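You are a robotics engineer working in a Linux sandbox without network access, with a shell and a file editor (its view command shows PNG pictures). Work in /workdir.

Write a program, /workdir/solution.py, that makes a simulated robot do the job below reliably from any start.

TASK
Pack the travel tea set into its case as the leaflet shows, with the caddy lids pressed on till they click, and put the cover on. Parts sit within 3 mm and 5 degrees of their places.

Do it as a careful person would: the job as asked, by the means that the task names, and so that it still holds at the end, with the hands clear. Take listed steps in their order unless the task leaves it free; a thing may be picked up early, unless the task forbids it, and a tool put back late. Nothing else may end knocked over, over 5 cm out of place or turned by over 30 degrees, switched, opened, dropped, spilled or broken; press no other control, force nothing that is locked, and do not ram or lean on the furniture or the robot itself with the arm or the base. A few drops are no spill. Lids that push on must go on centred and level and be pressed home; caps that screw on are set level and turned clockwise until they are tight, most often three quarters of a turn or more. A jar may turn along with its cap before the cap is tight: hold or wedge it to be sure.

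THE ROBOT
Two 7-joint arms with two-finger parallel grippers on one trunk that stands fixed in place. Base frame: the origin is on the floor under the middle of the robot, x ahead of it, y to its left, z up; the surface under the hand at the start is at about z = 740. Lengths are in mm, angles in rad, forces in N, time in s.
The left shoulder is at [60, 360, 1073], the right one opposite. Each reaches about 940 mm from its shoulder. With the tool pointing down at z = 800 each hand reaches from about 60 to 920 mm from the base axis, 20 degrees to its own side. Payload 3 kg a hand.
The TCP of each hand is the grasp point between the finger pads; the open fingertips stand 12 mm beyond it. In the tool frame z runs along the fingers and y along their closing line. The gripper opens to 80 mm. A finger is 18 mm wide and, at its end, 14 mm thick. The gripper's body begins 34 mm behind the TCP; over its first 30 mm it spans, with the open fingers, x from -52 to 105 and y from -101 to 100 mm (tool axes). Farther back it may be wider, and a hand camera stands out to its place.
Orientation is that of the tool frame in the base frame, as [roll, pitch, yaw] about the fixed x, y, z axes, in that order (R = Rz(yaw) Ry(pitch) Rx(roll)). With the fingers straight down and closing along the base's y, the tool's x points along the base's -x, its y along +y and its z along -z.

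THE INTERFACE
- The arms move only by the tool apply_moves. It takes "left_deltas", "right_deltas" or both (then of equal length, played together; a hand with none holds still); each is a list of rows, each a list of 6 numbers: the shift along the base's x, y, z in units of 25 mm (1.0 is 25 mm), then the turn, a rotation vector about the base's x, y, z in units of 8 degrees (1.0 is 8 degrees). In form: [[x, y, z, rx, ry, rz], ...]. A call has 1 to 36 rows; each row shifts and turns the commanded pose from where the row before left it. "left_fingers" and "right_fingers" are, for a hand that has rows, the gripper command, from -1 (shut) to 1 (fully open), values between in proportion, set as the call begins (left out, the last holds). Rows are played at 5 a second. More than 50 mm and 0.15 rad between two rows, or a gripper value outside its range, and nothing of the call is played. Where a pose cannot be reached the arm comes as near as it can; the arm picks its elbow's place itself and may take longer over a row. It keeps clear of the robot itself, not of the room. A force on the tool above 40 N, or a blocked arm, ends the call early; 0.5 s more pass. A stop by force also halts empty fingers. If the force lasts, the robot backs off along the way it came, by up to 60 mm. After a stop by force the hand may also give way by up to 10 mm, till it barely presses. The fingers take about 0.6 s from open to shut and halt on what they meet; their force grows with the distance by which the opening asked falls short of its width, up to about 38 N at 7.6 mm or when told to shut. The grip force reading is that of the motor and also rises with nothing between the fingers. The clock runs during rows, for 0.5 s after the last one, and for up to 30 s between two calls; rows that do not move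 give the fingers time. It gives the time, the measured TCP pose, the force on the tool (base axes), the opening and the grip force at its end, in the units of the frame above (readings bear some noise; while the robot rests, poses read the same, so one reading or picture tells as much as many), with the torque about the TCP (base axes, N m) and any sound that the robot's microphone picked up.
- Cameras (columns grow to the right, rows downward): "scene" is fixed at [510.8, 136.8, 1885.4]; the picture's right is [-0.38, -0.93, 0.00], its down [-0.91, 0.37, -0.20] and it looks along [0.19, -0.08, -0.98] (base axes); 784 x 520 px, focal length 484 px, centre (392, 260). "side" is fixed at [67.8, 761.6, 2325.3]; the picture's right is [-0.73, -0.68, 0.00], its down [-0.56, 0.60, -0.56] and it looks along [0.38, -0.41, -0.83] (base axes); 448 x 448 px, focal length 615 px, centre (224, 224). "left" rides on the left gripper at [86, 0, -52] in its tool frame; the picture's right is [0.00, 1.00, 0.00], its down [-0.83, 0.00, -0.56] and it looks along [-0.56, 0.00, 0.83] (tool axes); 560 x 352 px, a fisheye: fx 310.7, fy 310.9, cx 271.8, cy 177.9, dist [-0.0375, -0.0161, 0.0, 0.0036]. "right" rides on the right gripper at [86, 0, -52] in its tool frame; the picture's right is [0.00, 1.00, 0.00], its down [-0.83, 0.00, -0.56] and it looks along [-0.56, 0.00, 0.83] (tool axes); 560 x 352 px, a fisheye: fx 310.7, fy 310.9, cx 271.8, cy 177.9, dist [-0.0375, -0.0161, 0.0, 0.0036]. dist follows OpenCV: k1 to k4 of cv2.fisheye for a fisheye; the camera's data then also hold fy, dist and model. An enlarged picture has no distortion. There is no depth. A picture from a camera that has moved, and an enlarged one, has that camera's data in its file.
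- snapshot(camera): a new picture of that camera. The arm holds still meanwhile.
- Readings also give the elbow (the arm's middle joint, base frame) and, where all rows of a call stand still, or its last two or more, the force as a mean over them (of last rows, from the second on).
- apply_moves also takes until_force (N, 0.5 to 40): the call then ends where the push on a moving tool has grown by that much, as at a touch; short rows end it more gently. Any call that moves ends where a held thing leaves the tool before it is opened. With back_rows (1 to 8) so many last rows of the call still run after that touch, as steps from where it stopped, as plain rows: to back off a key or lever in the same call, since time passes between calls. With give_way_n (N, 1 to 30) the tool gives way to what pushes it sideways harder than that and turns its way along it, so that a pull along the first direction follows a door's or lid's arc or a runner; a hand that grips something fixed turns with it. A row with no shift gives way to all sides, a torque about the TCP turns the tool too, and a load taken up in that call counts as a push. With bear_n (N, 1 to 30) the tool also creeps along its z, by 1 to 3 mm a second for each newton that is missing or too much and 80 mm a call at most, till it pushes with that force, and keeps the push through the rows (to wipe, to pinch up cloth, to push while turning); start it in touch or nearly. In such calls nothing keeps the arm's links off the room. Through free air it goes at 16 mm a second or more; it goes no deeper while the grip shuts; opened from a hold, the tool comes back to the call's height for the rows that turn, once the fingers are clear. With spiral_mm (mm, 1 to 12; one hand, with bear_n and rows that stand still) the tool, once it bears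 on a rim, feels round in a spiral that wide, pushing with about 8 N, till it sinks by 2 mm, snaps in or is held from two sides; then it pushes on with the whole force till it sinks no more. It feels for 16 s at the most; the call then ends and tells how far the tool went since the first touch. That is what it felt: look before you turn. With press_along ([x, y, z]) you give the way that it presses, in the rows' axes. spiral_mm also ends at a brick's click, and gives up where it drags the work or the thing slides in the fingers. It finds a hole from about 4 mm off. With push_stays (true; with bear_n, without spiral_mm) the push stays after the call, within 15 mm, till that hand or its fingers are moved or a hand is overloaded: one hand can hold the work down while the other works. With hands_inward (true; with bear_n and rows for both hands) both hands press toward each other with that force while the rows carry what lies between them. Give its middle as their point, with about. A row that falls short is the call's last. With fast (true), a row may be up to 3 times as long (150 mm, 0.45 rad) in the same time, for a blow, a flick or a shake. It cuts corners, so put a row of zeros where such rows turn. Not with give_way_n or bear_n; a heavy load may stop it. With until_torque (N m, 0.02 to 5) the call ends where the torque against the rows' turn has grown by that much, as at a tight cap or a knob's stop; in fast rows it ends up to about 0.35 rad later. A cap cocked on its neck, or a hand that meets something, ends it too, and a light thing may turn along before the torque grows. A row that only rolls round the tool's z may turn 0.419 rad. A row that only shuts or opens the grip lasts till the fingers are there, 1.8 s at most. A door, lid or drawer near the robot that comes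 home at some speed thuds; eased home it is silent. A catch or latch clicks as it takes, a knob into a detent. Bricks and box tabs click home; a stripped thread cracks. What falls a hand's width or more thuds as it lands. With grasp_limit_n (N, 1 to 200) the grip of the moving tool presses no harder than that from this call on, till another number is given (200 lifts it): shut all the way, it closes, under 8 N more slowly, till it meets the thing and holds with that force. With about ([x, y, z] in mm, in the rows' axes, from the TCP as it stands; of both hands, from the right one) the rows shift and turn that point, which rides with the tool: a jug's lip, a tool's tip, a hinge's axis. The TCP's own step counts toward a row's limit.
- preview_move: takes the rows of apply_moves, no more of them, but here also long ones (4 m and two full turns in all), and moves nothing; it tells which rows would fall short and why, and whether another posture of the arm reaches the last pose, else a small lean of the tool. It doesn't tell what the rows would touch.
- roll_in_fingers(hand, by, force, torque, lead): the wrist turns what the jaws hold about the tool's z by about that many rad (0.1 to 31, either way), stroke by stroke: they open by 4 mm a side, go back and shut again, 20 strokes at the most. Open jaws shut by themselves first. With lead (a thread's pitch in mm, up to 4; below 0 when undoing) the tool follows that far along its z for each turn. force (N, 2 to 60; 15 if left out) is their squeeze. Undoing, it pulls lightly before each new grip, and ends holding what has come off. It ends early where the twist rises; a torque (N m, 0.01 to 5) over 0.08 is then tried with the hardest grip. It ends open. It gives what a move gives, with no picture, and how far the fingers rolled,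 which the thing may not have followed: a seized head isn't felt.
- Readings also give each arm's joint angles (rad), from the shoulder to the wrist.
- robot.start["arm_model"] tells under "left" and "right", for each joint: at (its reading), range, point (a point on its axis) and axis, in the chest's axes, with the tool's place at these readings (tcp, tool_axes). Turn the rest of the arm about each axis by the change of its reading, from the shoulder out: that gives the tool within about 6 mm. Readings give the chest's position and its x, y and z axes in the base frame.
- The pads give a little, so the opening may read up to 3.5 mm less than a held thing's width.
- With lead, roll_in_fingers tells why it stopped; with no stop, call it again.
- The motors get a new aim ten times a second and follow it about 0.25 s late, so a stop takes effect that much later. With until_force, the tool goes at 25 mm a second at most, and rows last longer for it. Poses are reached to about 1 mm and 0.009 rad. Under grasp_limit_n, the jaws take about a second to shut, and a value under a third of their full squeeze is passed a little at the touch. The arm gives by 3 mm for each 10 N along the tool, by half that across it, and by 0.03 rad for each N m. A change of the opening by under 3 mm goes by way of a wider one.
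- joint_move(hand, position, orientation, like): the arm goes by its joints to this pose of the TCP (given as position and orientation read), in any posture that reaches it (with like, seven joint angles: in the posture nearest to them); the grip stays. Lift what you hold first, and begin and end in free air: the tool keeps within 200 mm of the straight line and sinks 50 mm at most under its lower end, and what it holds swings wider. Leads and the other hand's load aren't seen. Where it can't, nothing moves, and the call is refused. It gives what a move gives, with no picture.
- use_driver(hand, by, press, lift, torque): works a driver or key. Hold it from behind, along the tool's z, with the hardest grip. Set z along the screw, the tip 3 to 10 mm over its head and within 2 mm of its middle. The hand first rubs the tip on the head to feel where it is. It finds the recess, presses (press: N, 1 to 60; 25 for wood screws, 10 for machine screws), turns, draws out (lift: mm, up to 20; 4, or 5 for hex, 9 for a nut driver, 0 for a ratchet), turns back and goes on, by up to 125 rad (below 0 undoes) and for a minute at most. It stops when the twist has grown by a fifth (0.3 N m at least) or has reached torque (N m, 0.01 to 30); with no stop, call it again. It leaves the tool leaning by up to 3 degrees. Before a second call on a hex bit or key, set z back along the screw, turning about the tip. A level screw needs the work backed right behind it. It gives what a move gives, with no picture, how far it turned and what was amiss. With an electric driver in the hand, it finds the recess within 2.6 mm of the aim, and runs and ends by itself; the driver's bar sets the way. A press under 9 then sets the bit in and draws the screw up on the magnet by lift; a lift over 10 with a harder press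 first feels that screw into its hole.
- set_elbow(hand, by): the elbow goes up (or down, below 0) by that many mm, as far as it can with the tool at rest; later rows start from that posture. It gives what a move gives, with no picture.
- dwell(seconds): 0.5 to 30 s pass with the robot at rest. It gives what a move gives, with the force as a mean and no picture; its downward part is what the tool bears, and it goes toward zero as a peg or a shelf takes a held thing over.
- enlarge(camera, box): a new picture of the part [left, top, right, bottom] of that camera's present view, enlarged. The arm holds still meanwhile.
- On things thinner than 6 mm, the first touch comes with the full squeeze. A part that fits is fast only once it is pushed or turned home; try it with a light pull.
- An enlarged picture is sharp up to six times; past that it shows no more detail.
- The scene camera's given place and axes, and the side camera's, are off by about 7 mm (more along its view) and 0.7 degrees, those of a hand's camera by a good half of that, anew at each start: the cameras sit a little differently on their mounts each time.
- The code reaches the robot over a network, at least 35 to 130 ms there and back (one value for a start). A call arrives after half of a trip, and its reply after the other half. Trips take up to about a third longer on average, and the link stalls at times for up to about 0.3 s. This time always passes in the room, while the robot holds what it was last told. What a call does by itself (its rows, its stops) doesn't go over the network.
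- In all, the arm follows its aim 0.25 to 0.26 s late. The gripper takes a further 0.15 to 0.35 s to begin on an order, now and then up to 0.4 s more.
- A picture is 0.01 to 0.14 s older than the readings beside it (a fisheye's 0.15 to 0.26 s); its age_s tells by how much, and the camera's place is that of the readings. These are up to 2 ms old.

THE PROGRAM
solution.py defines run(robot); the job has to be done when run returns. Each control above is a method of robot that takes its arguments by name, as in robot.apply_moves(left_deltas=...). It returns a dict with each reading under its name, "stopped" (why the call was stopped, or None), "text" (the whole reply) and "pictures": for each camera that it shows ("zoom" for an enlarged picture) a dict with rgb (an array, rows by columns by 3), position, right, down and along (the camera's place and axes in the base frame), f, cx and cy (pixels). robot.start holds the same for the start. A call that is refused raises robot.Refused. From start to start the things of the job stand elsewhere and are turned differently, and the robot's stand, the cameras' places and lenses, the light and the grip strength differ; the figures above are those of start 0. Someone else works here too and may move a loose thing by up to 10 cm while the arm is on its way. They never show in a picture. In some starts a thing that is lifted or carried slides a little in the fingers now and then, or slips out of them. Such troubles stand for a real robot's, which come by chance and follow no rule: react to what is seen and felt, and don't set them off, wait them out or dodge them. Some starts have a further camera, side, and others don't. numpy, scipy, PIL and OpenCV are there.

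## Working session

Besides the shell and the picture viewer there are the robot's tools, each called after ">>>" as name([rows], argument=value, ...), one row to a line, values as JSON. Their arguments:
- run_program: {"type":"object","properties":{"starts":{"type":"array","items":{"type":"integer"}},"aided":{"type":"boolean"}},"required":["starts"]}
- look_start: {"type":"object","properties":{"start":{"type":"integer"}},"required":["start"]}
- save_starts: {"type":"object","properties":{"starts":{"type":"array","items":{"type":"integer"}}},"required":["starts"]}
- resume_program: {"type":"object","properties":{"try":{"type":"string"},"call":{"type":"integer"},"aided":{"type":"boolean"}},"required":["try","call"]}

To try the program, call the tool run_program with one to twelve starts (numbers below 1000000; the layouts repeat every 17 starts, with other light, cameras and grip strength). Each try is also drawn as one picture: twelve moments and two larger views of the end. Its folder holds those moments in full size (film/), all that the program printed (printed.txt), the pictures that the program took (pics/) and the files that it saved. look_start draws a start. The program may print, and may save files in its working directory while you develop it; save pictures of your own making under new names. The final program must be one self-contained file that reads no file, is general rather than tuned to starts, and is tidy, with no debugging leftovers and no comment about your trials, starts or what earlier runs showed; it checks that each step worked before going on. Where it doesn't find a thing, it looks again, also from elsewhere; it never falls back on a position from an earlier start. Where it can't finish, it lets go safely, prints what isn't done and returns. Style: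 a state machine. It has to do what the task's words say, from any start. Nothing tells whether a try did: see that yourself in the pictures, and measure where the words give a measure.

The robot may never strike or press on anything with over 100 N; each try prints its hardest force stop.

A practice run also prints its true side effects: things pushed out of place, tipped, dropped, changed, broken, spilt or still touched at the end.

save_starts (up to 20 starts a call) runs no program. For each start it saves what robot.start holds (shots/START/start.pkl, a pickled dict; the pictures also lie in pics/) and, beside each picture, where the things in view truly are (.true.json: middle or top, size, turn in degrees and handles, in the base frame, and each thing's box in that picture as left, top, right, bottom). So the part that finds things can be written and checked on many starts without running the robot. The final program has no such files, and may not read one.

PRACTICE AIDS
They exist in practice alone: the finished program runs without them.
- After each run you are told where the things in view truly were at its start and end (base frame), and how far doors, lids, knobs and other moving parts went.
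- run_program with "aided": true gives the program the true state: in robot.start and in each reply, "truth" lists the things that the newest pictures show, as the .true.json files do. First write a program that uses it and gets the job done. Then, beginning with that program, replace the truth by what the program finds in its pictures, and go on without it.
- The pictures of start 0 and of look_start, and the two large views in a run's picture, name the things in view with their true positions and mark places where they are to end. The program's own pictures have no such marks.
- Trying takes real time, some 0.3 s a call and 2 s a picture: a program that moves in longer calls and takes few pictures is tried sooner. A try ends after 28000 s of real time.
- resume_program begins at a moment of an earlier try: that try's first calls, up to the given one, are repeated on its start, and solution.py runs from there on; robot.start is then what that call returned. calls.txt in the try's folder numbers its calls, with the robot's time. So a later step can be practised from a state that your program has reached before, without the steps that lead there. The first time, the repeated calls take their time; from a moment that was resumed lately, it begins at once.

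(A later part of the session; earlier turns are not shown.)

>>> run_program(starts=[133,134,135,136,137,138,139,140,141,142,143,144])

```text
start 133: the program ran to its end; ended at 291 s after 104 calls; force stops 0; side effects: none; picture: runs/030_start133/film.png
truly, at the start (base frame, mm): tea case middle [727.0, -53.0, 758.0], turned -87.0 degrees; small teapot middle [944.0, -284.0, 765.0], turned -100.0 degrees; tall infuser middle [903.0, -480.0, 761.0], turned -113.0 degrees; small teapot lid middle [852.0, -243.0, 753.0], turned -78.0 degrees; tea pitcher middle [819.0, -337.0, 769.0], turned -90.0 degrees; shallow strainer middle [805.0, -435.0, 753.0], turned -97.0 degrees; tasting cup middle [668.0, 159.0, 756.0], turned -60.0 degrees; tasting cup middle [658.0, 248.0, 756.0], turned -63.0 degrees; tasting cup middle [661.0, 356.0, 756.0], turned -69.0 degrees; tasting cup middle [750.0, 170.0, 756.0], turned -82.0 degrees; tasting cup middle [773.0, 247.0, 756.0], turned -92.0 degrees; tasting cup middle [764.0, 347.0, 756.0], turned -107.0 degrees; red tea caddy middle [752.0, -240.0, 769.0], turned -79.0 degrees; blue tea caddy middle [750.0, -350.0, 769.0], turned -87.0 degrees; tea scoop middle [701.0, -488.0, 749.0], turned -23.0 degrees; case cover middle [925.0, 250.0, 799.0], turned -90.0 degrees
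truly, at the end (base frame, mm): tea case middle [728.0, -53.0, 758.0], turned -87.0 degrees; small teapot middle [944.0, -284.0, 765.0], turned -100.0 degrees; tall infuser middle [903.0, -480.0, 761.0], turned -113.0 degrees; small teapot lid middle [852.0, -243.0, 753.0], turned -78.0 degrees; tea pitcher middle [819.0, -337.0, 769.0], turned -90.0 degrees; shallow strainer middle [805.0, -435.0, 753.0], turned -97.0 degrees; tasting cup middle [668.0, 159.0, 756.0], turned -60.0 degrees; tasting cup middle [658.0, 248.0, 756.0], turned -63.0 degrees; tasting cup middle [661.0, 356.0, 756.0], turned -69.0 degrees; tasting cup middle [750.0, 170.0, 756.0], turned -82.0 degrees; tasting cup middle [773.0, 247.0, 756.0], turned -92.0 degrees; tasting cup middle [764.0, 347.0, 756.0], turned -107.0 degrees; red tea caddy middle [752.0, -240.0, 769.0], turned -79.0 degrees; blue tea caddy middle [750.0, -350.0, 769.0], turned -87.0 degrees; tea scoop middle [701.0, -488.0, 749.0], turned -23.0 degrees; case cover middle [728.0, -54.0, 825.0], turned -87.0 degrees

start 134: the program ran to its end; ended at 1029 s after 341 calls; force stops 0; side effects: none; picture: runs/030_start134/film.png
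truly, at the start (base frame, mm): tea case middle [787.0, -63.0, 758.0], turned -93.0 degrees; small teapot middle [935.0, -316.0, 765.0], turned -72.0 degrees; tall infuser middle [902.0, -451.0, 761.0], turned -57.0 degrees; small teapot lid middle [830.0, -270.0, 753.0], turned -92.0 degrees; tea pitcher middle [826.0, -363.0, 769.0], turned -93.0 degrees; shallow strainer middle [820.0, -469.0, 753.0], turned -79.0 degrees; tasting cup middle [631.0, 36.0, 756.0], turned -87.0 degrees; tasting cup middle [645.0, 201.0, 756.0], turned -118.0 degrees; tasting cup middle [670.0, 294.0, 756.0], turned -99.0 degrees; tasting cup middle [740.0, 143.0, 756.0], turned -73.0 degrees; tasting cup middle [753.0, 234.0, 756.0], turned -70.0 degrees; tasting cup middle [745.0, 318.0, 756.0], turned -82.0 degrees; red tea caddy middle [729.0, -273.0, 769.0], turned -98.0 degrees; blue tea caddy middle [739.0, -355.0, 769.0], turned -99.0 degrees; tea scoop middle [687.0, -433.0, 749.0], turned 15.0 degrees; case cover middle [913.0, 241.0, 799.0], turned -89.0 degrees
truly, at the end (base frame, mm): tea case middle [787.0, -63.0, 758.0], turned -93.0 degrees; small teapot middle [935.0, -316.0, 765.0], turned -72.0 degrees; tall infuser middle [902.0, -451.0, 761.0], turned -57.0 degrees; small teapot lid middle [830.0, -270.0, 753.0], turned -92.0 degrees; tea pitcher middle [826.0, -363.0, 769.0], turned -93.0 degrees; shallow strainer middle [820.0, -469.0, 753.0], turned -79.0 degrees; tasting cup middle [631.0, 36.0, 756.0], turned -87.0 degrees; tasting cup middle [645.0, 201.0, 756.0], turned -118.0 degrees; tasting cup middle [670.0, 294.0, 756.0], turned -99.0 degrees; tasting cup middle [740.0, 143.0, 756.0], turned -73.0 degrees; tasting cup middle [753.0, 234.0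, 756.0], turned -70.0 degrees; tasting cup middle [745.0, 318.0, 756.0], turned -82.0 degrees; red tea caddy middle [831.0, -169.0, 787.0], turned -97.0 degrees; blue tea caddy middle [732.0, -163.0, 787.0], turned -79.0 degrees; tea scoop middle [783.0, -33.0, 781.0], turned 84.0 degrees; case cover middle [913.0, 241.0, 799.0], turned -89.0 degrees
oints(self.home)
    ~~~~~~~~~~~~~~^^^^^^^^^^^
  File "solution.py", line 1171, in by_joints
    self.rig.call("joint_move", hand=self.name, position=pose[:3, 3].tolist(), like=ELBOW_UP,
    ~~~~~~~~~~~~~^^^^^^^^^^^^^^^^^^^^^^^^^^^^^^^^^^^^^^^^^^^^^^^^^^^^^^^^^^^^^^^^^^^^^^^^^^^^
                  orientation=Rotation.from_matrix(pose[:3, :3]).as_euler("xyz").tolist())
                  ^^^^^^^^^^^^^^^^^^^^^^^^^^^^^^^^^^^^^^^^^^^^^^^^^^^^^^^^^^^^^^^^^^^^^^^^
  File "solution.py", line 2299, in _c
    if _time.time() - _T0 > _D.get("cap", 95) * 60: raise SystemError("DEV TIME CAP")
                                                    ^^^^^^^^^^^^^^^^^^^^^^^^^^^^^^^^^
SystemError: DEV TIME CAP

start 135: the program ran to its end; ended at 1136 s after 386 calls; force stops 1, the hardest at 40 N; side effects: none; picture: runs/030_start135/film.png
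truly, at the start (base frame, mm): tea case middle [784.0, -54.0, 758.0], turned -94.0 degrees; small teapot middle [930.0, -287.0, 765.0], turned -66.0 degrees; tall infuser middle [917.0, -418.0, 761.0], turned -52.0 degrees; small teapot lid middle [813.0, -246.0, 753.0], turned -93.0 degrees; tea pitcher middle [812.0, -335.0, 769.0], turned -93.0 degrees; shallow strainer middle [830.0, -481.0, 753.0], turned -80.0 degrees; tasting cup middle [630.0, 118.0, 756.0], turned -88.0 degrees; tasting cup middle [674.0, 244.0, 756.0], turned -111.0 degrees; tasting cup middle [680.0, 331.0, 756.0], turned -89.0 degrees; tasting cup middle [703.0, 149.0, 756.0], turned -88.0 degrees; tasting cup middle [777.0, 172.0, 756.0], turned -95.0 degrees; tasting cup middle [762.0, 334.0, 756.0], turned -97.0 degrees; red tea caddy middle [732.0, -264.0, 769.0], turned -106.0 degrees; blue tea caddy middle [714.0, -338.0, 769.0], turned -90.0 degrees; tea scoop middle [686.0, -456.0, 749.0], turned -12.0 degrees; case cover middle [919.0, 260.0, 799.0], turned -90.0 degrees
truly, at the end (base frame, mm): tea case middle [782.0, -54.0, 758.0], turned -93.0 degrees; small teapot middle [930.0, -287.0, 765.0], turned -66.0 degrees; tall infuser middle [917.0, -418.0, 761.0], turned -52.0 degrees; small teapot lid middle [813.0, -246.0, 753.0], turned -93.0 degrees; tea pitcher middle [812.0, -335.0, 769.0], turned -93.0 degrees; shallow strainer middle [830.0, -481.0, 753.0], turned -80.0 degrees; tasting cup middle [627.0, 110.0, 756.0], turned -91.0 degrees; tasting cup middle [649.0, 241.0, 756.0], turned -120.0 degrees; tasting cup middle [643.0, 23.0, 756.0], turned -75.0 degrees; tasting cup middle [746.0, 203.0, 758.0], turned -125.0 degrees; tasting cup middle [821.0, 162.0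, 758.0], turned -100.0 degrees; tasting cup middle [633.0, -137.0, 756.0], turned -144.0 degrees; red tea caddy middle [732.0, -264.0, 769.0], turned -106.0 degrees; blue tea caddy middle [714.0, -338.0, 769.0], turned -90.0 degrees; tea scoop middle [686.0, -456.0, 749.0], turned -12.0 degrees; case cover middle [782.0, -54.0, 825.0], turned -93.0 degrees

start 136: the program ran to its end; ended at 1210 s after 465 calls; force stops 0; side effects: none; picture: runs/030_start136/film.png
truly, at the start (base frame, mm): tea case middle [787.0, -55.0, 758.0], turned -91.0 degrees; small teapot middle [946.0, -303.0, 765.0], turned -47.0 degrees; tall infuser middle [937.0, -440.0, 761.0], turned -89.0 degrees; small teapot lid middle [812.0, -280.0, 753.0], turned -81.0 degrees; tea pitcher middle [818.0, -369.0, 769.0], turned -96.0 degrees; shallow strainer middle [794.0, -505.0, 753.0], turned -85.0 degrees; tasting cup middle [675.0, 156.0, 756.0], turned -106.0 degrees; tasting cup middle [667.0, 232.0, 756.0], turned -91.0 degrees; tasting cup middle [637.0, 335.0, 756.0], turned -119.0 degrees; tasting cup middle [771.0, 141.0, 756.0], turned -77.0 degrees; tasting cup middle [748.0, 249.0, 756.0], turned -73.0 degrees; tasting cup middle [757.0, 343.0, 756.0], turned -92.0 degrees; red tea caddy middle [637.0, -174.0, 769.0], turned -100.0 degrees; blue tea caddy middle [736.0, -296.0, 769.0], turned -114.0 degrees; tea scoop middle [682.0, -457.0, 749.0], turned 1.0 degrees; case cover middle [925.0, 250.0, 799.0], turned -90.0 degrees
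truly, at the end (base frame, mm): tea case middle [787.0, -55.0, 758.0], turned -91.0 degrees; small teapot middle [946.0, -303.0, 765.0], turned -47.0 degrees; tall infuser middle [937.0, -440.0, 761.0], turned -89.0 degrees; small teapot lid middle [811.0, -277.0, 753.0], turned -80.0 degrees; tea pitcher middle [818.0, -369.0, 769.0], turned -96.0 degrees; shallow strainer middle [798.0, -567.0, 753.0], turned -79.0 degrees; tasting cup middle [666.0, 154.0, 756.0], turned -106.0 degrees; tasting cup middle [737.0, -381.0, 756.0], turned 121.0 degrees; tasting cup middle [637.0, 335.0, 756.0], turned -119.0 degrees; tasting cup middle [809.0, -453.0, 756.0], turned 158.0 degrees; tasting cup middle [666.0, 239.0, 756.0], turned -135.0 degrees; tasting cup middle [766.0, 327.0, 758.0], turned -159.0 degrees; red tea caddy middle [636.0, -175.0, 769.0], turned -100.0 degrees; blue tea caddy middle [736.0, -296.0, 769.0], turned -114.0 degrees; tea scoop middle [682.0, -457.0, 749.0], turned 1.0 degrees; case cover middle [728.0, -21.0, 843.0], turned -91.0 degrees

start 137: the program ran to its end; ended at 454 s after 148 calls; force stops 0; side effects: none; picture: runs/030_start137/film.png
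truly, at the start (base frame, mm): tea case middle [741.0, -70.0, 758.0], turned -90.0 degrees; small teapot middle [919.0, -213.0, 765.0], turned -64.0 degrees; tall infuser middle [903.0, -364.0, 761.0], turned -86.0 degrees; small teapot lid middle [825.0, -264.0, 753.0], turned -88.0 degrees; tea pitcher middle [821.0, -372.0, 769.0], turned -81.0 degrees; shallow strainer middle [884.0, -478.0, 753.0], turned -62.0 degrees; tasting cup middle [635.0, 171.0, 756.0], turned -90.0 degrees; tasting cup middle [663.0, 257.0, 756.0], turned -77.0 degrees; tasting cup middle [643.0, 348.0, 756.0], turned -111.0 degrees; tasting cup middle [753.0, 157.0, 756.0], turned -102.0 degrees; tasting cup middle [759.0, 231.0, 756.0], turned -95.0 degrees; tasting cup middle [761.0, 363.0, 756.0], turned -102.0 degrees; red tea caddy middle [743.0, -265.0, 769.0], turned -102.0 degrees; blue tea caddy middle [719.0, -330.0, 769.0], turned -86.0 degrees; tea scoop middle [732.0, -446.0, 749.0], turned 14.0 degrees; case cover middle [918.0, 298.0, 799.0], turned -92.0 degrees
truly, at the end (base frame, mm): tea case middle [741.0, -70.0, 758.0], turned -90.0 degrees; small teapot middle [919.0, -213.0, 765.0], turned -64.0 degrees; tall infuser middle [903.0, -364.0, 761.0], turned -86.0 degrees; small teapot lid middle [825.0, -264.0, 753.0], turned -88.0 degrees; tea pitcher middle [821.0, -372.0, 769.0], turned -81.0 degrees; shallow strainer middle [884.0, -478.0, 753.0], turned -62.0 degrees; tasting cup middle [635.0, 171.0, 756.0], turned -90.0 degrees; tasting cup middle [663.0, 257.0, 756.0], turned -77.0 degrees; tasting cup middle [643.0, 348.0, 756.0], turned -111.0 degrees; tasting cup middle [786.0, 153.0, 756.0], turned -114.0 degrees; tasting cup middle [765.0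, 231.0, 756.0], turned -102.0 degrees; tasting cup middle [765.0, 358.0, 756.0], turned -109.0 degrees; red tea caddy middle [743.0, -265.0, 769.0], turned -102.0 degrees; blue tea caddy middle [719.0, -330.0, 769.0], turned -86.0 degrees; tea scoop middle [732.0, -446.0, 749.0], turned 14.0 degrees; case cover middle [703.0, -31.0, 829.0], turned -91.0 degrees

start 138: the program ran to its end; ended at 728 s after 253 calls; force stops 0; side effects: none; picture: runs/030_start138/film.png
truly, at the start (base frame, mm): tea case middle [770.0, -52.0, 758.0], turned -88.0 degrees; small teapot middle [939.0, -234.0, 765.0], turned -77.0 degrees; tall infuser middle [904.0, -394.0, 761.0], turned -112.0 degrees; small teapot lid middle [827.0, -248.0, 753.0], turned -79.0 degrees; tea pitcher middle [806.0, -341.0, 769.0], turned -95.0 degrees; shallow strainer middle [823.0, -443.0, 753.0], turned -78.0 degrees; tasting cup middle [640.0, 170.0, 756.0], turned -96.0 degrees; tasting cup middle [677.0, 242.0, 756.0], turned -93.0 degrees; tasting cup middle [675.0, 338.0, 756.0], turned -105.0 degrees; tasting cup middle [761.0, 174.0, 756.0], turned -80.0 degrees; tasting cup middle [765.0, 255.0, 756.0], turned -89.0 degrees; tasting cup middle [753.0, 327.0, 756.0], turned -93.0 degrees; red tea caddy middle [717.0, -264.0, 769.0], turned -105.0 degrees; blue tea caddy middle [717.0, -356.0, 769.0], turned -93.0 degrees; tea scoop middle [705.0, -460.0, 749.0], turned 23.0 degrees; case cover middle [912.0, 264.0, 799.0], turned -89.0 degrees
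truly, at the end (base frame, mm): tea case middle [717.0, -65.0, 758.0], turned -88.0 degrees; small teapot middle [939.0, -234.0, 765.0], turned -77.0 degrees; tall infuser middle [904.0, -394.0, 761.0], turned -112.0 degrees; small teapot lid middle [827.0, -248.0, 753.0], turned -79.0 degrees; tea pitcher middle [806.0, -341.0, 769.0], turned -95.0 degrees; shallow strainer middle [823.0, -443.0, 753.0], turned -78.0 degrees; tasting cup middle [685.0, -410.0, 756.0], turned -139.0 degrees; tasting cup middle [675.0, 242.0, 757.0], turned -92.0 degrees; tasting cup middle [675.0, 338.0, 756.0], turned -105.0 degrees; tasting cup middle [665.0, 118.0, 758.0], turned 25.0 degrees; tasting cup middle [724.0, 256.0, 756.0], turned -92.0 degrees; tasting cup middle [742.0, 326.0, 756.0], turned -92.0 degrees; red tea caddy middle [717.0, -264.0, 769.0], turned -105.0 degrees; blue tea caddy middle [717.0, -356.0, 769.0], turned -93.0 degrees; tea scoop middle [705.0, -460.0, 749.0], turned 23.0 degrees; case cover middle [747.0, 56.0, 826.0], turned -80.0 degrees

start 139: the program ran to its end; ended at 1135 s after 447 calls; force stops 0; side effects: none; picture: runs/030_start139/film.png
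truly, at the start (base frame, mm): tea case middle [768.0, -65.0, 758.0], turned -96.0 degrees; small teapot middle [955.0, -315.0, 765.0], turned -55.0 degrees; tall infuser middle [913.0, -472.0, 761.0], turned -73.0 degrees; small teapot lid middle [847.0, -285.0, 753.0], turned -96.0 degrees; tea pitcher middle [809.0, -369.0, 769.0], turned -107.0 degrees; shallow strainer middle [833.0, -465.0, 753.0], turned -88.0 degrees; tasting cup middle [652.0, 139.0, 756.0], turned -110.0 degrees; tasting cup middle [659.0, 250.0, 756.0], turned -91.0 degrees; tasting cup middle [672.0, 333.0, 756.0], turned -104.0 degrees; tasting cup middle [743.0, 160.0, 756.0], turned -85.0 degrees; tasting cup middle [760.0, 237.0, 756.0], turned -87.0 degrees; tasting cup middle [756.0, 328.0, 756.0], turned -110.0 degrees; red tea caddy middle [733.0, -258.0, 769.0], turned -98.0 degrees; blue tea caddy middle [730.0, -345.0, 769.0], turned -90.0 degrees; tea scoop middle [657.0, -444.0, 749.0], turned 19.0 degrees; case cover middle [925.0, 250.0, 799.0], turned -90.0 degrees
truly, at the end (base frame, mm): tea case middle [865.0, -84.0, 758.0], turned -97.0 degrees; small teapot middle [955.0, -315.0, 765.0], turned -55.0 degrees; tall infuser middle [913.0, -472.0, 761.0], turned -73.0 degrees; small teapot lid middle [847.0, -285.0, 753.0], turned -96.0 degrees; tea pitcher middle [809.0, -369.0, 769.0], turned -107.0 degrees; shallow strainer middle [833.0, -465.0, 753.0], turned -88.0 degrees; tasting cup middle [652.0, 139.0, 756.0], turned -110.0 degrees; tasting cup middle [659.0, 250.0, 756.0], turned -91.0 degrees; tasting cup middle [672.0, 333.0, 756.0], turned -104.0 degrees; tasting cup middle [743.0, 160.0, 756.0], turned -85.0 degrees; tasting cup middle [760.0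, 237.0, 756.0], turned -87.0 degrees; tasting cup middle [756.0, 328.0, 756.0], turned -110.0 degrees; red tea caddy middle [901.0, -192.0, 787.0], turned -150.0 degrees; blue tea caddy middle [803.0, -181.0, 787.0], turned -107.0 degrees; tea scoop middle [657.0, -444.0, 749.0], turned 19.0 degrees; case cover middle [925.0, 250.0, 799.0], turned -90.0 degrees
nts(self.ready)
    ~~~~~~~~~~~~~~^^^^^^^^^^^^
  File "solution.py", line 1171, in by_joints
    self.rig.call("joint_move", hand=self.name, position=pose[:3, 3].tolist(), like=ELBOW_UP,
    ~~~~~~~~~~~~~^^^^^^^^^^^^^^^^^^^^^^^^^^^^^^^^^^^^^^^^^^^^^^^^^^^^^^^^^^^^^^^^^^^^^^^^^^^^
                  orientation=Rotation.from_matrix(pose[:3, :3]).as_euler("xyz").tolist())
                  ^^^^^^^^^^^^^^^^^^^^^^^^^^^^^^^^^^^^^^^^^^^^^^^^^^^^^^^^^^^^^^^^^^^^^^^^
  File "solution.py", line 2299, in _c
    if _time.time() - _T0 > _D.get("cap", 95) * 60: raise SystemError("DEV TIME CAP")
                                                    ^^^^^^^^^^^^^^^^^^^^^^^^^^^^^^^^^
SystemError: DEV TIME CAP

start 140: the program ran to its end; ended at 1133 s after 498 calls; force stops 0; side effects: none; picture: runs/030_start140/film.png
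truly, at the start (base frame, mm): tea case middle [785.0, -56.0, 758.0], turned -86.0 degrees; small teapot middle [922.0, -284.0, 765.0], turned -73.0 degrees; tall infuser middle [911.0, -405.0, 761.0], turned -117.0 degrees; small teapot lid middle [721.0, -254.0, 753.0], turned -77.0 degrees; tea pitcher middle [797.0, -353.0, 769.0], turned -95.0 degrees; shallow strainer middle [817.0, -497.0, 753.0], turned -61.0 degrees; tasting cup middle [628.0, 98.0, 756.0], turned -93.0 degrees; tasting cup middle [687.0, 192.0, 756.0], turned -84.0 degrees; tasting cup middle [675.0, 303.0, 756.0], turned -86.0 degrees; tasting cup middle [767.0, 167.0, 756.0], turned -97.0 degrees; tasting cup middle [771.0, 262.0, 756.0], turned -86.0 degrees; tasting cup middle [753.0, 353.0, 756.0], turned -76.0 degrees; red tea caddy middle [638.0, -214.0, 769.0], turned -100.0 degrees; blue tea caddy middle [716.0, -367.0, 769.0], turned -95.0 degrees; tea scoop middle [694.0, -484.0, 749.0], turned -9.0 degrees; case cover middle [925.0, 250.0, 799.0], turned -90.0 degrees
truly, at the end (base frame, mm): tea case middle [785.0, -56.0, 758.0], turned -86.0 degrees; small teapot middle [922.0, -284.0, 765.0], turned -73.0 degrees; tall infuser middle [911.0, -405.0, 761.0], turned -117.0 degrees; small teapot lid middle [721.0, -254.0, 753.0], turned -77.0 degrees; tea pitcher middle [797.0, -353.0, 769.0], turned -95.0 degrees; shallow strainer middle [817.0, -497.0, 753.0], turned -61.0 degrees; tasting cup middle [723.0, 37.0, 774.0], turned -105.0 degrees; tasting cup middle [727.0, -28.0, 774.0], turned -107.0 degrees; tasting cup middle [723.0, 37.0, 783.0], turned -113.0 degrees; tasting cup middle [731.0, -94.0, 774.0], turned -98.0 degrees; tasting cup middle [756.0, 138.0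, 756.0], turned -98.0 degrees; tasting cup middle [727.0, -27.0, 783.0], turned -106.0 degrees; red tea caddy middle [638.0, -214.0, 769.0], turned -100.0 degrees; blue tea caddy middle [716.0, -367.0, 769.0], turned -95.0 degrees; tea scoop middle [694.0, -484.0, 749.0], turned -9.0 degrees; case cover middle [925.0, 250.0, 799.0], turned -90.0 degrees
ht))
           ~~~~~~~~~~~~~^^^^^^^^^^^^^^^^^^^^^^^^^^^^^^^^^^^^^^^^^^^^^^^^^^^^
  File "solution.py", line 1249, in look
    data = self._enlarge(camera, np.maximum(middle - half, 0), np.minimum(middle + half, lens.size))
  File "solution.py", line 1240, in _enlarge
    return self.call("enlarge", camera=camera, box=np.r_[low, high].round(1).tolist())["pictures"]["zoom"]
           ~~~~~~~~~^^^^^^^^^^^^^^^^^^^^^^^^^^^^^^^^^^^^^^^^^^^^^^^^^^^^^^^^^^^^^^^^^^
  File "solution.py", line 2299, in _c
    if _time.time() - _T0 > _D.get("cap", 95) * 60: raise SystemError("DEV TIME CAP")
                                                    ^^^^^^^^^^^^^^^^^^^^^^^^^^^^^^^^^
SystemError: DEV TIME CAP

start 141: the program ran to its end; ended at 1127 s after 403 calls; force stops 0; side effects: none; picture: runs/030_start141/film.png
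truly, at the start (base frame, mm): tea case middle [771.0, -59.0, 758.0], turned -82.0 degrees; small teapot middle [950.0, -256.0, 765.0], turned -72.0 degrees; tall infuser middle [945.0, -415.0, 761.0], turned -71.0 degrees; small teapot lid middle [796.0, -273.0, 753.0], turned -89.0 degrees; tea pitcher middle [833.0, -365.0, 769.0], turned -111.0 degrees; shallow strainer middle [819.0, -460.0, 753.0], turned -61.0 degrees; tasting cup middle [640.0, 171.0, 756.0], turned -98.0 degrees; tasting cup middle [701.0, 247.0, 756.0], turned -87.0 degrees; tasting cup middle [626.0, 365.0, 756.0], turned -83.0 degrees; tasting cup middle [748.0, 167.0, 756.0], turned -106.0 degrees; tasting cup middle [771.0, 246.0, 756.0], turned -90.0 degrees; tasting cup middle [740.0, 346.0, 756.0], turned -65.0 degrees; red tea caddy middle [710.0, -275.0, 769.0], turned -90.0 degrees; blue tea caddy middle [744.0, -362.0, 769.0], turned -106.0 degrees; tea scoop middle [680.0, -469.0, 749.0], turned -21.0 degrees; case cover middle [912.0, 259.0, 799.0], turned -89.0 degrees
truly, at the end (base frame, mm): tea case middle [771.0, -59.0, 758.0], turned -82.0 degrees; small teapot middle [811.0, 13.0, 783.0], turned -84.0 degrees; tall infuser middle [815.0, 9.0, 820.0], turned -91.0 degrees; small teapot lid middle [795.0, -274.0, 753.0], turned -88.0 degrees; tea pitcher middle [825.0, -85.0, 787.0], turned -82.0 degrees; shallow strainer middle [825.0, -85.0, 811.0], turned 13.0 degrees; tasting cup middle [640.0, 171.0, 756.0], turned -98.0 degrees; tasting cup middle [701.0, 247.0, 756.0], turned -87.0 degrees; tasting cup middle [626.0, 365.0, 756.0], turned -83.0 degrees; tasting cup middle [748.0, 167.0, 756.0], turned -106.0 degrees; tasting cup middle [771.0, 246.0, 756.0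], turned -90.0 degrees; tasting cup middle [740.0, 346.0, 756.0], turned -65.0 degrees; red tea caddy middle [710.0, -275.0, 769.0], turned -90.0 degrees; blue tea caddy middle [744.0, -362.0, 769.0], turned -106.0 degrees; tea scoop middle [680.0, -469.0, 749.0], turned -21.0 degrees; case cover middle [912.0, 259.0, 799.0], turned -89.0 degrees
nts(self.ready)
    ~~~~~~~~~~~~~~^^^^^^^^^^^^
  File "solution.py", line 1171, in by_joints
    self.rig.call("joint_move", hand=self.name, position=pose[:3, 3].tolist(), like=ELBOW_UP,
    ~~~~~~~~~~~~~^^^^^^^^^^^^^^^^^^^^^^^^^^^^^^^^^^^^^^^^^^^^^^^^^^^^^^^^^^^^^^^^^^^^^^^^^^^^
                  orientation=Rotation.from_matrix(pose[:3, :3]).as_euler("xyz").tolist())
                  ^^^^^^^^^^^^^^^^^^^^^^^^^^^^^^^^^^^^^^^^^^^^^^^^^^^^^^^^^^^^^^^^^^^^^^^^
  File "solution.py", line 2299, in _c
    if _time.time() - _T0 > _D.get("cap", 95) * 60: raise SystemError("DEV TIME CAP")
                                                    ^^^^^^^^^^^^^^^^^^^^^^^^^^^^^^^^^
SystemError: DEV TIME CAP

start 142: the program ran to its end; ended at 1066 s after 327 calls; force stops 0; side effects: none; picture: runs/030_start142/film.png
truly, at the start (base frame, mm): tea case middle [752.0, -69.0, 758.0], turned -95.0 degrees; small teapot middle [911.0, -231.0, 765.0], turned -95.0 degrees; tall infuser middle [920.0, -341.0, 761.0], turned -87.0 degrees; small teapot lid middle [827.0, -272.0, 753.0], turned -82.0 degrees; tea pitcher middle [815.0, -349.0, 769.0], turned -93.0 degrees; shallow strainer middle [872.0, -440.0, 753.0], turned -80.0 degrees; tasting cup middle [699.0, 165.0, 756.0], turned -87.0 degrees; tasting cup middle [647.0, 246.0, 756.0], turned -98.0 degrees; tasting cup middle [682.0, 332.0, 756.0], turned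 -74.0 degrees; tasting cup middle [780.0, 134.0, 756.0], turned -89.0 degrees; tasting cup middle [763.0, 243.0, 756.0], turned -87.0 degrees; tasting cup middle [767.0, 361.0, 756.0], turned -87.0 degrees; red tea caddy middle [753.0, -277.0, 769.0], turned -87.0 degrees; blue tea caddy middle [724.0, -368.0, 769.0], turned -102.0 degrees; tea scoop middle [663.0, -473.0, 749.0], turned 33.0 degrees; case cover middle [925.0, 250.0, 799.0], turned -90.0 degrees
truly, at the end (base frame, mm): tea case middle [752.0, -69.0, 758.0], turned -95.0 degrees; small teapot middle [807.0, -8.0, 783.0], turned -95.0 degrees; tall infuser middle [920.0, -341.0, 761.0], turned -87.0 degrees; small teapot lid middle [830.0, -262.0, 753.0], turned -84.0 degrees; tea pitcher middle [793.0, -419.0, 767.0], turned -122.0 degrees; shallow strainer middle [872.0, -440.0, 753.0], turned -80.0 degrees; tasting cup middle [699.0, 165.0, 756.0], turned -87.0 degrees; tasting cup middle [647.0, 246.0, 756.0], turned -98.0 degrees; tasting cup middle [682.0, 332.0, 756.0], turned -74.0 degrees; tasting cup middle [780.0, 134.0, 756.0], turned -89.0 degrees; tasting cup middle [763.0, 243.0, 756.0], turned -87.0 degrees; tasting cup middle [767.0, 361.0, 756.0], turned -87.0 degrees; red tea caddy middle [753.0, -277.0, 769.0], turned -87.0 degrees; blue tea caddy middle [724.0, -368.0, 769.0], turned -102.0 degrees; tea scoop middle [663.0, -473.0, 749.0], turned 33.0 degrees; case cover middle [925.0, 250.0, 799.0], turned -90.0 degrees
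oints(self.home)
    ~~~~~~~~~~~~~~^^^^^^^^^^^
  File "solution.py", line 1171, in by_joints
    self.rig.call("joint_move", hand=self.name, position=pose[:3, 3].tolist(), like=ELBOW_UP,
    ~~~~~~~~~~~~~^^^^^^^^^^^^^^^^^^^^^^^^^^^^^^^^^^^^^^^^^^^^^^^^^^^^^^^^^^^^^^^^^^^^^^^^^^^^
                  orientation=Rotation.from_matrix(pose[:3, :3]).as_euler("xyz").tolist())
                  ^^^^^^^^^^^^^^^^^^^^^^^^^^^^^^^^^^^^^^^^^^^^^^^^^^^^^^^^^^^^^^^^^^^^^^^^
  File "solution.py", line 2299, in _c
    if _time.time() - _T0 > _D.get("cap", 95) * 60: raise SystemError("DEV TIME CAP")
                                                    ^^^^^^^^^^^^^^^^^^^^^^^^^^^^^^^^^
SystemError: DEV TIME CAP

start 143: the program ran to its end; ended at 1139 s after 467 calls; force stops 0; side effects: tset tinlid0 is still touched; picture: runs/030_start143/film.png
truly, at the start (base frame, mm): tea case middle [774.0, -58.0, 758.0], turned -98.0 degrees; small teapot middle [922.0, -302.0, 765.0], turned -82.0 degrees; tall infuser middle [941.0, -447.0, 761.0], turned -124.0 degrees; small teapot lid middle [837.0, -279.0, 753.0], turned -95.0 degrees; tea pitcher middle [813.0, -371.0, 769.0], turned -107.0 degrees; shallow strainer middle [833.0, -469.0, 753.0], turned -112.0 degrees; tasting cup middle [661.0, 155.0, 756.0], turned -81.0 degrees; tasting cup middle [667.0, 241.0, 756.0], turned -78.0 degrees; tasting cup middle [634.0, 348.0, 756.0], turned -74.0 degrees; tasting cup middle [744.0, 161.0, 756.0], turned -100.0 degrees; tasting cup middle [771.0, 242.0, 756.0], turned -87.0 degrees; tasting cup middle [756.0, 354.0, 756.0], turned -82.0 degrees; red tea caddy middle [622.0, -191.0, 769.0], turned -85.0 degrees; blue tea caddy middle [758.0, -297.0, 769.0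], turned -79.0 degrees; tea scoop middle [678.0, -452.0, 749.0], turned 9.0 degrees; case cover middle [918.0, 271.0, 799.0], turned -90.0 degrees
truly, at the end (base frame, mm): tea case middle [774.0, -59.0, 758.0], turned -97.0 degrees; small teapot middle [922.0, -302.0, 765.0], turned -82.0 degrees; tall infuser middle [941.0, -447.0, 761.0], turned -124.0 degrees; small teapot lid middle [837.0, -279.0, 753.0], turned -95.0 degrees; tea pitcher middle [813.0, -371.0, 769.0], turned -107.0 degrees; shallow strainer middle [833.0, -469.0, 753.0], turned -112.0 degrees; tasting cup middle [661.0, 155.0, 756.0], turned -81.0 degrees; tasting cup middle [667.0, 241.0, 756.0], turned -78.0 degrees; tasting cup middle [634.0, 348.0, 756.0], turned -74.0 degrees; tasting cup middle [744.0, 161.0, 756.0], turned -100.0 degrees; tasting cup middle [771.0, 242.0, 756.0], turned -87.0 degrees; tasting cup middle [756.0, 354.0, 756.0], turned -82.0 degrees; red tea caddy middle [810.0, -169.0, 787.0], turned -59.0 degrees; blue tea caddy middle [712.0, -154.0, 787.0], turned -86.0 degrees; tea scoop middle [678.0, -452.0, 749.0], turned 9.0 degrees; case cover middle [918.0, 271.0, 799.0], turned -90.0 degrees
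y
    stopped = self.apply([difference(b, a) / ROW_UNITS for a, b in zip(leg, leg[1:])], **options)["stopped"]
              ~~~~~~~~~~^^^^^^^^^^^^^^^^^^^^^^^^^^^^^^^^^^^^^^^^^^^^^^^^^^^^^^^^^^^^^^^^^^^^^^^^^
  File "solution.py", line 1138, in apply
    return self.rig.call("apply_moves", **{f"{self.name}_deltas": np.round(rows, 5).tolist()}, **options)
           ~~~~~~~~~~~~~^^^^^^^^^^^^^^^^^^^^^^^^^^^^^^^^^^^^^^^^^^^^^^^^^^^^^^^^^^^^^^^^^^^^^^^^^^^^^^^^^
  File "solution.py", line 2299, in _c
    if _time.time() - _T0 > _D.get("cap", 95) * 60: raise SystemError("DEV TIME CAP")
                                                    ^^^^^^^^^^^^^^^^^^^^^^^^^^^^^^^^^
SystemError: DEV TIME CAP

start 144: the program ran to its end; ended at 1117 s after 454 calls; force stops 0; side effects: tset tinlid1 is still touched; picture: runs/030_start144/film.png
truly, at the start (base frame, mm): tea case middle [715.0, -61.0, 758.0], turned -86.0 degrees; small teapot middle [929.0, -281.0, 765.0], turned -74.0 degrees; tall infuser middle [939.0, -466.0, 761.0], turned -116.0 degrees; small teapot lid middle [813.0, -254.0, 753.0], turned -90.0 degrees; tea pitcher middle [817.0, -346.0, 769.0], turned -75.0 degrees; shallow strainer middle [838.0, -444.0, 753.0], turned -106.0 degrees; tasting cup middle [647.0, 145.0, 756.0], turned -89.0 degrees; tasting cup middle [675.0, 244.0, 756.0], turned -78.0 degrees; tasting cup middle [630.0, 350.0, 756.0], turned -100.0 degrees; tasting cup middle [731.0, 156.0, 756.0], turned -79.0 degrees; tasting cup middle [752.0, 242.0, 756.0], turned -90.0 degrees; tasting cup middle [733.0, 335.0, 756.0], turned -106.0 degrees; red tea caddy middle [739.0, -282.0, 769.0], turned -98.0 degrees; blue tea caddy middle [744.0, -387.0, 769.0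], turned -89.0 degrees; tea scoop middle [681.0, -474.0, 749.0], turned 38.0 degrees; case cover middle [912.0, 257.0, 799.0], turned -89.0 degrees
truly, at the end (base frame, mm): tea case middle [716.0, -64.0, 758.0], turned -86.0 degrees; small teapot middle [929.0, -281.0, 765.0], turned -74.0 degrees; tall infuser middle [939.0, -466.0, 761.0], turned -116.0 degrees; small teapot lid middle [813.0, -254.0, 753.0], turned -90.0 degrees; tea pitcher middle [817.0, -346.0, 769.0], turned -75.0 degrees; shallow strainer middle [838.0, -444.0, 753.0], turned -106.0 degrees; tasting cup middle [647.0, 145.0, 756.0], turned -89.0 degrees; tasting cup middle [675.0, 244.0, 756.0], turned -78.0 degrees; tasting cup middle [630.0, 350.0, 756.0], turned -100.0 degrees; tasting cup middle [731.0, 156.0, 756.0], turned -79.0 degrees; tasting cup middle [752.0, 242.0, 756.0], turned -90.0 degrees; tasting cup middle [733.0, 335.0, 756.0], turned -106.0 degrees; red tea caddy middle [772.0, -163.0, 787.0], turned -15.0 degrees; blue tea caddy middle [674.0, -170.0, 787.0], turned -42.0 degrees; tea scoop middle [681.0, -474.0, 749.0], turned 38.0 degrees; case cover middle [912.0, 257.0, 799.0], turned -89.0 degrees
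y
    stopped = self.apply([difference(b, a) / ROW_UNITS for a, b in zip(leg, leg[1:])], **options)["stopped"]
              ~~~~~~~~~~^^^^^^^^^^^^^^^^^^^^^^^^^^^^^^^^^^^^^^^^^^^^^^^^^^^^^^^^^^^^^^^^^^^^^^^^^
  File "solution.py", line 1138, in apply
    return self.rig.call("apply_moves", **{f"{self.name}_deltas": np.round(rows, 5).tolist()}, **options)
           ~~~~~~~~~~~~~^^^^^^^^^^^^^^^^^^^^^^^^^^^^^^^^^^^^^^^^^^^^^^^^^^^^^^^^^^^^^^^^^^^^^^^^^^^^^^^^^
  File "solution.py", line 2299, in _c
    if _time.time() - _T0 > _D.get("cap", 95) * 60: raise SystemError("DEV TIME CAP")
                                                    ^^^^^^^^^^^^^^^^^^^^^^^^^^^^^^^^^
SystemError: DEV TIME CAP
```

```bash
cd /workdir; for s in 133 135 136 137 138; do echo "=== $s"; grep -E "^##|DROPPED|VARIANT|FOUND|  plan |Traceback" runs/030_start$s/log.txt | cut -c1-200; done
```

```text
=== 133
VARIANT 3
  plan left cover at[925.1 250.6 740.3] to[727.5 -53.2 766.3] lean0>0 cost2.9 LIFT grasp[  0.    1.5 112.6] open41.0 cpu0.3
  DROPPED cover 20 25
## carry: dropped on purpose
  FOUND cover [728.4 -51.8 821.7] yaw93.0 lean0.3 m0.87
  FOUND cover [728.4 -51.8 821.7] yaw93.0 lean0.3 m0.87
  plan right cover at[728.1 -51.8 763.7] to[727.5 -53.2 766.3] lean0>0 cost0.2 LIFT grasp[  0.   0. 113.] open41.0 cpu0.2
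  DROPPED cover 3 8
## carry: dropped on purpose
  FOUND cover [728.4 -51.8 821.5] yaw93.1 lean0.3 m0.86
  FOUND cover [728.4 -51.8 821.5] yaw93.1 lean0.3 m0.86
  plan right cover at[728.2 -51.7 763.6] to[727.5 -53.2 766.3] lean0>0 cost0.2 LIFT grasp[  0.   0. 113.] open41.0 cpu0.2
## cover [ 1.6  0.  -0. ] 0.0 -179.9 m0.84 
## Not done: scoop, lower cup 1, lower cup 2, lower cup 3, upper cup 1, upper cup 2, upper cup 3, blue caddy, red caddy, lid of the blue caddy, lid of the red caddy, pitcher, teapot, strainer, infuser
=== 135
VARIANT 3
  plan left cover at[918.7 260.5 740.3] to[783.4 -54.2 766.3] lean0>0 cost2.2 LIFT grasp[  0.    1.2 112.7] open41.0 cpu0.2
  DROPPED cover 10 26
## carry: dropped on purpose
  FOUND cover [802.6 173.2 820.6] yaw88.6 lean8.2 m0.82
  FOUND e068_cup site[685.9 144.1 780.3] -> [701.8 150.2 758.5] lean7 m0.76 cpu10
  FOUND e074_cup site[762.3 350.9 780.3] -> [761.4 335.7 757. ] lean1 m0.79 cpu8
## locate: the left arm stopped in row 8 (left hand): the force on the tool passed its limit at 40 N (the readings are from after the stop); the commanded pose is now the measured one
  FOUND e093_cup site[677.3 364.7 756.3] -> [678.  364.2 756.5] lean0 m0.77 cpu7
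  FOUND e099_cup site[765.5 388.7 756.3] -> [766.  388.1 756.5] lean0 m0.77 cpu8
  FOUND e105_cup site[647.8 240.4 756.3] -> [648.4 240.1 756.4] lean0 m0.78 cpu8
  FOUND cover [897.6 206.3 814.3] yaw80.0 lean7.1 m0.80
  FOUND e111_cup site[722.2 132.9 780.3] -> [722.2 143.8 758.4] lean66 m0.77 cpu9
  plan left cover at[896.3 199.2 756.7] to[885.  240.  740.3] lean7>0 cost3.4 LIFT grasp[  0.    0.9 112.9] open41.0 cpu0.5
  DROPPED cover 6 15
## carry: dropped on purpose
  FOUND cover [835.  262.6 797.2] yaw72.1 lean0.3 m0.87
  FOUND e154_cup site[681.9 409.3 780.3] -> [687.8 419.7 758.3] lean66 m0.74 cpu8
  FOUND e159_cup site[1044.7  107.3  780.3] -> None cpu7
  FOUND e165_cup site[1044.7  107.3  780.3] -> None cpu7
  plan left cup at[677.3 364.7 740.3] to[635.   40.  740.3] lean0>0 cost1.2 LIFT grasp[-0.3  0.3 36.1] open67.0 cpu4.7
  DROPPED cup 10 24
## carry: dropped on purpose
  FOUND e207_cup site[625.9 110.2 756.3] -> [626.1 109.9 756.4] lean1 m0.68 cpu8
  FOUND e213_cup site[649.9 154.8 756.3] -> [649.4 153.2 758.3] lean9 m0.80 cpu8
  FOUND e219_cup site[679.6 406.4 780.3] -> [687.9 419.4 758.1] lean66 m0.78 cpu7
  FOUND e224_cup site[1044.7  107.3  780.3] -> None cpu6
  FOUND e230_cup site[1044.7  107.3  780.3] -> None cpu6
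  plan right cup at[648.5 151.1 742.5] to[635.   40.  740.3] lean9>0 cost0.8 LIFT grasp[-0.7  0.  36.8] open67.0 cpu2.5
  DROPPED cup 7 15
## carry: dropped on purpose
  FOUND e269_cup site[642.2  22.9 756.3] -> [642.4  22.6 756.4] lean0 m0.73 cpu8
  FOUND e275_cup site[679.6 406.4 780.3] -> [687.9 419.6 758.6] lean66 m0.79 cpu7
  FOUND e280_cup site[1044.7  107.3  780.3] -> None cpu6
  FOUND e286_cup site[1044.7  107.3  780.3] -> None cpu6
  plan left cup at[702.2 422.5 752.2] to[ 631.9 -136.8  743. ] lean66>13 cost4.7 LIFT grasp[-2.5  0.  32.6] open66.56140112327262 cpu0.4
  FOUND e332_cup site[ 632.2 -137.4  756.3] -> [ 632.3 -137.2  756.6] lean0 m0.82 cpu8
  FOUND e340_cup site[1044.7  107.3  780.3] -> None cpu5
  FOUND e346_cup site[1044.7  107.3  780.3] -> None cpu6
  plan left cover at[834.7 262.2 740.3] to[781.9 -53.7 766.3] lean0>0 cost1.6 LIFT grasp[  0.    0.9 112.9] open41.0 cpu0.1
## cover [ 0.4 -0.1  0. ] 0.0 -179.7 m0.71 
## Not done: scoop, lower cup 1, lower cup 2, lower cup 3, upper cup 1, upper cup 2, upper cup 3, blue caddy, red caddy, lid of the blue caddy, lid of the red caddy, pitcher, teapot, strainer, infuser
=== 136
VARIANT 3
  plan left cover at[924.9 250.  740.2] to[786.8 -55.6 766.2] lean0>0 cost2.8 LIFT grasp[  0.    1.5 112.6] open41.0 cpu0.3
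  DROPPED cover 6 28
## carry: dropped on purpose
  FOUND cover [798.9 237.  797.7] yaw93.8 lean0.3 m0.85
  plan left cover at[798.9 237.  740.2] to[786.8 -55.6 766.2] lean0>0 cost1.4 LIFT grasp[  0.    0.9 112.9] open41.0 cpu0.1
  DROPPED cover 5 23
## carry: dropped on purpose
  FOUND e101_cup site[665.4 153.9 756.2] -> [665.6 154.  756.3] lean1 m0.71 cpu9
  FOUND cover [801.7 172.5 818.5] yaw90.1 lean7.7 m0.87
  FOUND e107_cup site[685.2 221.2 780.2] -> [684.8 235.4 758.6] lean66 m0.80 cpu9
  plan left cover at[799.2 165.1 761. ] to[835.  290.  740.2] lean8>0 cost1.6 LIFT grasp[  0.    0.3 113. ] open41.0 cpu0.8
  plan left cup at[670.3 234.5 752. ] to[675.7 240.  760.1] lean66>79 cost33.7 LIFT grasp[-3.   0.  22.2] open63.56140112327261 cpu0.4
  FOUND e169_cup site[739.1 170.5 756.2] -> [739.3 170.4 756.3] lean1 m0.81 cpu9
  FOUND e175_cup site[652.5 231.6 780.2] -> [660.6 242.5 758.6] lean66 m0.76 cpu9
  FOUND e181_cup site[727.4 215.2 780.2] -> [737.1 222.3 758.7] lean67 m0.82 cpu10
  plan right cup at[675.  245.  752.1] to[ 737.3 -380.9  743.7] lean66>17 cost3.9 LIFT grasp[-1.7  0.2 33.4] open66.56140112327262 cpu0.6
  FOUND e224_cup site[ 736.8 -381.   756.2] -> [ 737.1 -380.9  756.3] lean1 m0.68 cpu8
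  FOUND e233_cup site[727.4 215.2 780.2] -> [737.2 222.  758. ] lean66 m0.70 cpu8
  plan right cup at[739.1 170.5 740.2] to[ 860.  -460.   740.2] lean0>0 cost6.9 LIFT grasp[-0.9 -0.9 37.7] open58.0 cpu2.0
  DROPPED cup 21 37
## carry: dropped on purpose
  FOUND e273_cup site[727.9 208.8 780.2] -> [737.5 221.9 757.3] lean66 m0.69 cpu8
  FOUND e282_cup site[ 855.3 -311.7  780.2] -> [ 856.  -305.5  758.3] lean66 m0.88 cpu7
  plan left cup at[751.9 224.  750.7] to[664.7 240.  743.7] lean66>17 cost9.0 LIFT grasp[-1.7  0.  37.9] open66.56140112327262 cpu0.3
  FOUND e329_cup site[665.6 239.5 756.2] -> [665.9 239.2 756.3] lean0 m0.83 cpu8
  FOUND e338_cup site[ 855.3 -311.7  780.2] -> [ 855.9 -305.5  758.4] lean67 m0.86 cpu8
  plan right cup at[ 842.3 -311.1  752. ] to[ 873.7 -452.1  761.3] lean67>81 cost28.7 LIFT grasp[-2.9  0.  31.7] open66.56140112327262 cpu0.3
  FOUND e383_strainer site[ 797.6 -567.2  753.5] -> [ 797.7 -567.5  753.4] lean1 m0.76 cpu11
  FOUND e389_cup site[ 852.9 -464.4  780.2] -> [ 861.8 -459.9  758.5] lean66 m0.87 cpu8
  plan right cup at[ 874.4 -452.5  752.1] to[ 810.  -455.3  743.7] lean66>17 cost6.2 LIFT grasp[-1.7  0.2 37.9] open66.56140112327262 cpu0.4
## held f024_carry_cup m0.51 [ 0.2 -0.2  0.5] [0. 0. 0.]
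  FOUND e434_cup site[ 808.8 -453.5  756.2] -> [ 809.2 -453.2  756.7] lean1 m0.73 cpu7
  plan left cover at[835.6 289.8 740.2] to[786.8 -55.6 766.2] lean0>0 cost1.1 LIFT grasp[  0.    0.9 112.9] open41.0 cpu0.1
  DROPPED cover 16 25
## carry: dropped on purpose
## Not done: scoop, lower cup 1, lower cup 2, lower cup 3, upper cup 1, upper cup 2, upper cup 3, blue caddy, red caddy, lid of the blue caddy, lid of the red caddy, pitcher, teapot, strainer, infuser
=== 137
VARIANT 3
  plan left cover at[917.9 297.9 740.4] to[741.2 -69.7 766.4] lean0>0 cost2.1 LIFT grasp[  0.    1.2 112.7] open41.0 cpu0.2
  DROPPED cover 7 28
## carry: dropped on purpose
  FOUND cover [816.2 251.3 797.2] yaw92.1 lean0.5 m0.83
  plan left cover at[816.2 251.3 740.4] to[741.2 -69.7 766.4] lean0>0 cost0.8 LIFT grasp[  0.    0.6 112.9] open41.0 cpu0.1
  DROPPED cover 14 22
## carry: dropped on purpose
  FOUND cover [703.3 -32.  826.2] yaw89.4 lean10.7 m0.93
  FOUND e104_cup site[785.6 152.9 756.4] -> [785.8 152.6 756.5] lean1 m0.76 cpu8
  FOUND e110_cup site[765.1 230.9 756.4] -> [765.  230.8 756.2] lean0 m0.75 cpu8
  FOUND e116_cup site[765.  357.9 756.4] -> [765.1 357.9 756.5] lean0 m0.72 cpu8
  FOUND cover [703.3 -32.  826.2] yaw89.4 lean10.7 m0.93
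## choose: no way to take the cover
  FOUND cover [703.3 -32.  826.2] yaw89.4 lean10.7 m0.94
  FOUND cover [703.3 -32.  826.2] yaw89.4 lean10.7 m0.94
## choose: no way to take the cover
  FOUND cover [703.3 -32.  826.2] yaw89.4 lean10.7 m0.93
  FOUND cover [703.3 -32.  826.2] yaw89.4 lean10.7 m0.93
## choose: no way to take the cover
  FOUND cover [703.3 -32.  826.2] yaw89.4 lean10.8 m0.94
  FOUND cover [703.3 -32.  826.2] yaw89.4 lean10.8 m0.94
## choose: no way to take the cover
  FOUND cover [703.3 -32.  826.3] yaw89.4 lean10.8 m0.93
  FOUND cover [703.3 -32.  826.3] yaw89.4 lean10.8 m0.93
## choose: no way to take the cover
  FOUND cover [703.3 -32.  826.3] yaw89.4 lean10.8 m0.93
  FOUND cover [703.3 -32.  826.3] yaw89.4 lean10.8 m0.93
## Not done: scoop, lower cup 1, lower cup 2, lower cup 3, upper cup 1, upper cup 2, upper cup 3, blue caddy, red caddy, lid of the blue caddy, lid of the red caddy, pitcher, teapot, strainer, infuser
=== 138
VARIANT 3
  plan left cover at[912.  263.6 740.3] to[717.6 -65.1 766.3] lean0>0 cost2.0 LIFT grasp[  0.    1.2 112.7] open41.0 cpu0.2
  DROPPED cover 3 26
## carry: dropped on purpose
  FOUND cover [874.9 257.3 812.3] yaw88.1 lean9.8 m0.85
  FOUND e070_cup site[746.5 247.9 780.3] -> [760.5 253.1 756. ] lean1 m0.65 cpu9
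  FOUND e076_cup site[681.7 156.8 780.3] -> [682.7 165.5 758.4] lean66 m0.80 cpu9
  plan left cover at[865.  257.7 755.1] to[910.  240.  740.3] lean10>0 cost3.7 LIFT grasp[  0.    1.2 112.7] open41.0 cpu0.6
  plan right cup at[638.9 169.7 740.3] to[ 660.  -310.   740.3] lean0>0 cost1.3 LIFT grasp[-0.4 -0.2 36.1] open67.0 cpu3.7
  DROPPED cup 13 28
## carry: dropped on purpose
  FOUND e118_cup site[658.2 -93.3 780.3] -> [ 662.4 -100.7  774.1] lean1 m0.74 cpu9
  FOUND e127_cup site[678.  155.8 780.3] -> [683.  165.  758.7] lean66 m0.80 cpu8
  plan right cup at[ 662.5 -100.6  758.1] to[ 685.  -410.   740.3] lean1>0 cost0.4 LIFT grasp[ 0.  0. 35.] open67.0 cpu1.6
  DROPPED cup 17 23
## carry: dropped on purpose
  FOUND e154_cup site[ 684.5 -409.7  756.3] -> [ 684.9 -409.7  756.5] lean1 m0.75 cpu8
  FOUND e163_cup site[678.3 155.1 780.3] -> [683.  164.9 758.1] lean66 m0.78 cpu7
  plan right cup at[696.4 170.9 751.7] to[656.4 142.1 743.5] lean66>15 cost3.9 LIFT grasp[-2.1  0.  33. ] open66.56140112327262 cpu0.6
  FOUND e194_cup site[655.9 142.4 756.3] -> [656.  142.4 755.9] lean1 m0.68 cpu9
  plan left cover at[910.1 238.9 740.3] to[717.6 -65.1 766.3] lean0>0 cost2.0 LIFT grasp[  0.    1.2 112.7] open41.0 cpu0.2
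  DROPPED cover 3 25
## carry: dropped on purpose
  FOUND e218_cup site[741.9 325.1 756.3] -> [741.8 325.4 756.5] lean1 m0.66 cpu8
  FOUND e224_cup site[723.5 256.  756.3] -> [723.5 256.  756.3] lean1 m0.72 cpu8
  FOUND cover [868.9 247.6 798.1] yaw93.0 lean1.7 m0.76
  plan left cover at[868.9 247.6 740.3] to[717.6 -65.1 766.3] lean0>0 cost0.8 LIFT grasp[  0.    0.6 112.9] open41.0 cpu0.1
  DROPPED cover 14 23
## carry: dropped on purpose
  FOUND cover [747.9 -20.8 825.6] yaw92.8 lean11.8 m0.89
  FOUND cover [747.9 -20.8 825.6] yaw92.8 lean11.8 m0.89
  plan left cover at[738.4 -27.8 768.8] to[735.  265.  740.3] lean12>0 cost1.0 LIFT grasp[  0.    0.6 112.9] open41.0 cpu0.8
  DROPPED cover 5 20
## carry: dropped on purpose
## Not done: scoop, lower cup 1, lower cup 2, lower cup 3, upper cup 1, upper cup 2, upper cup 3, blue caddy, red caddy, lid of the blue caddy, lid of the red caddy, pitcher, teapot, strainer, infuser
```

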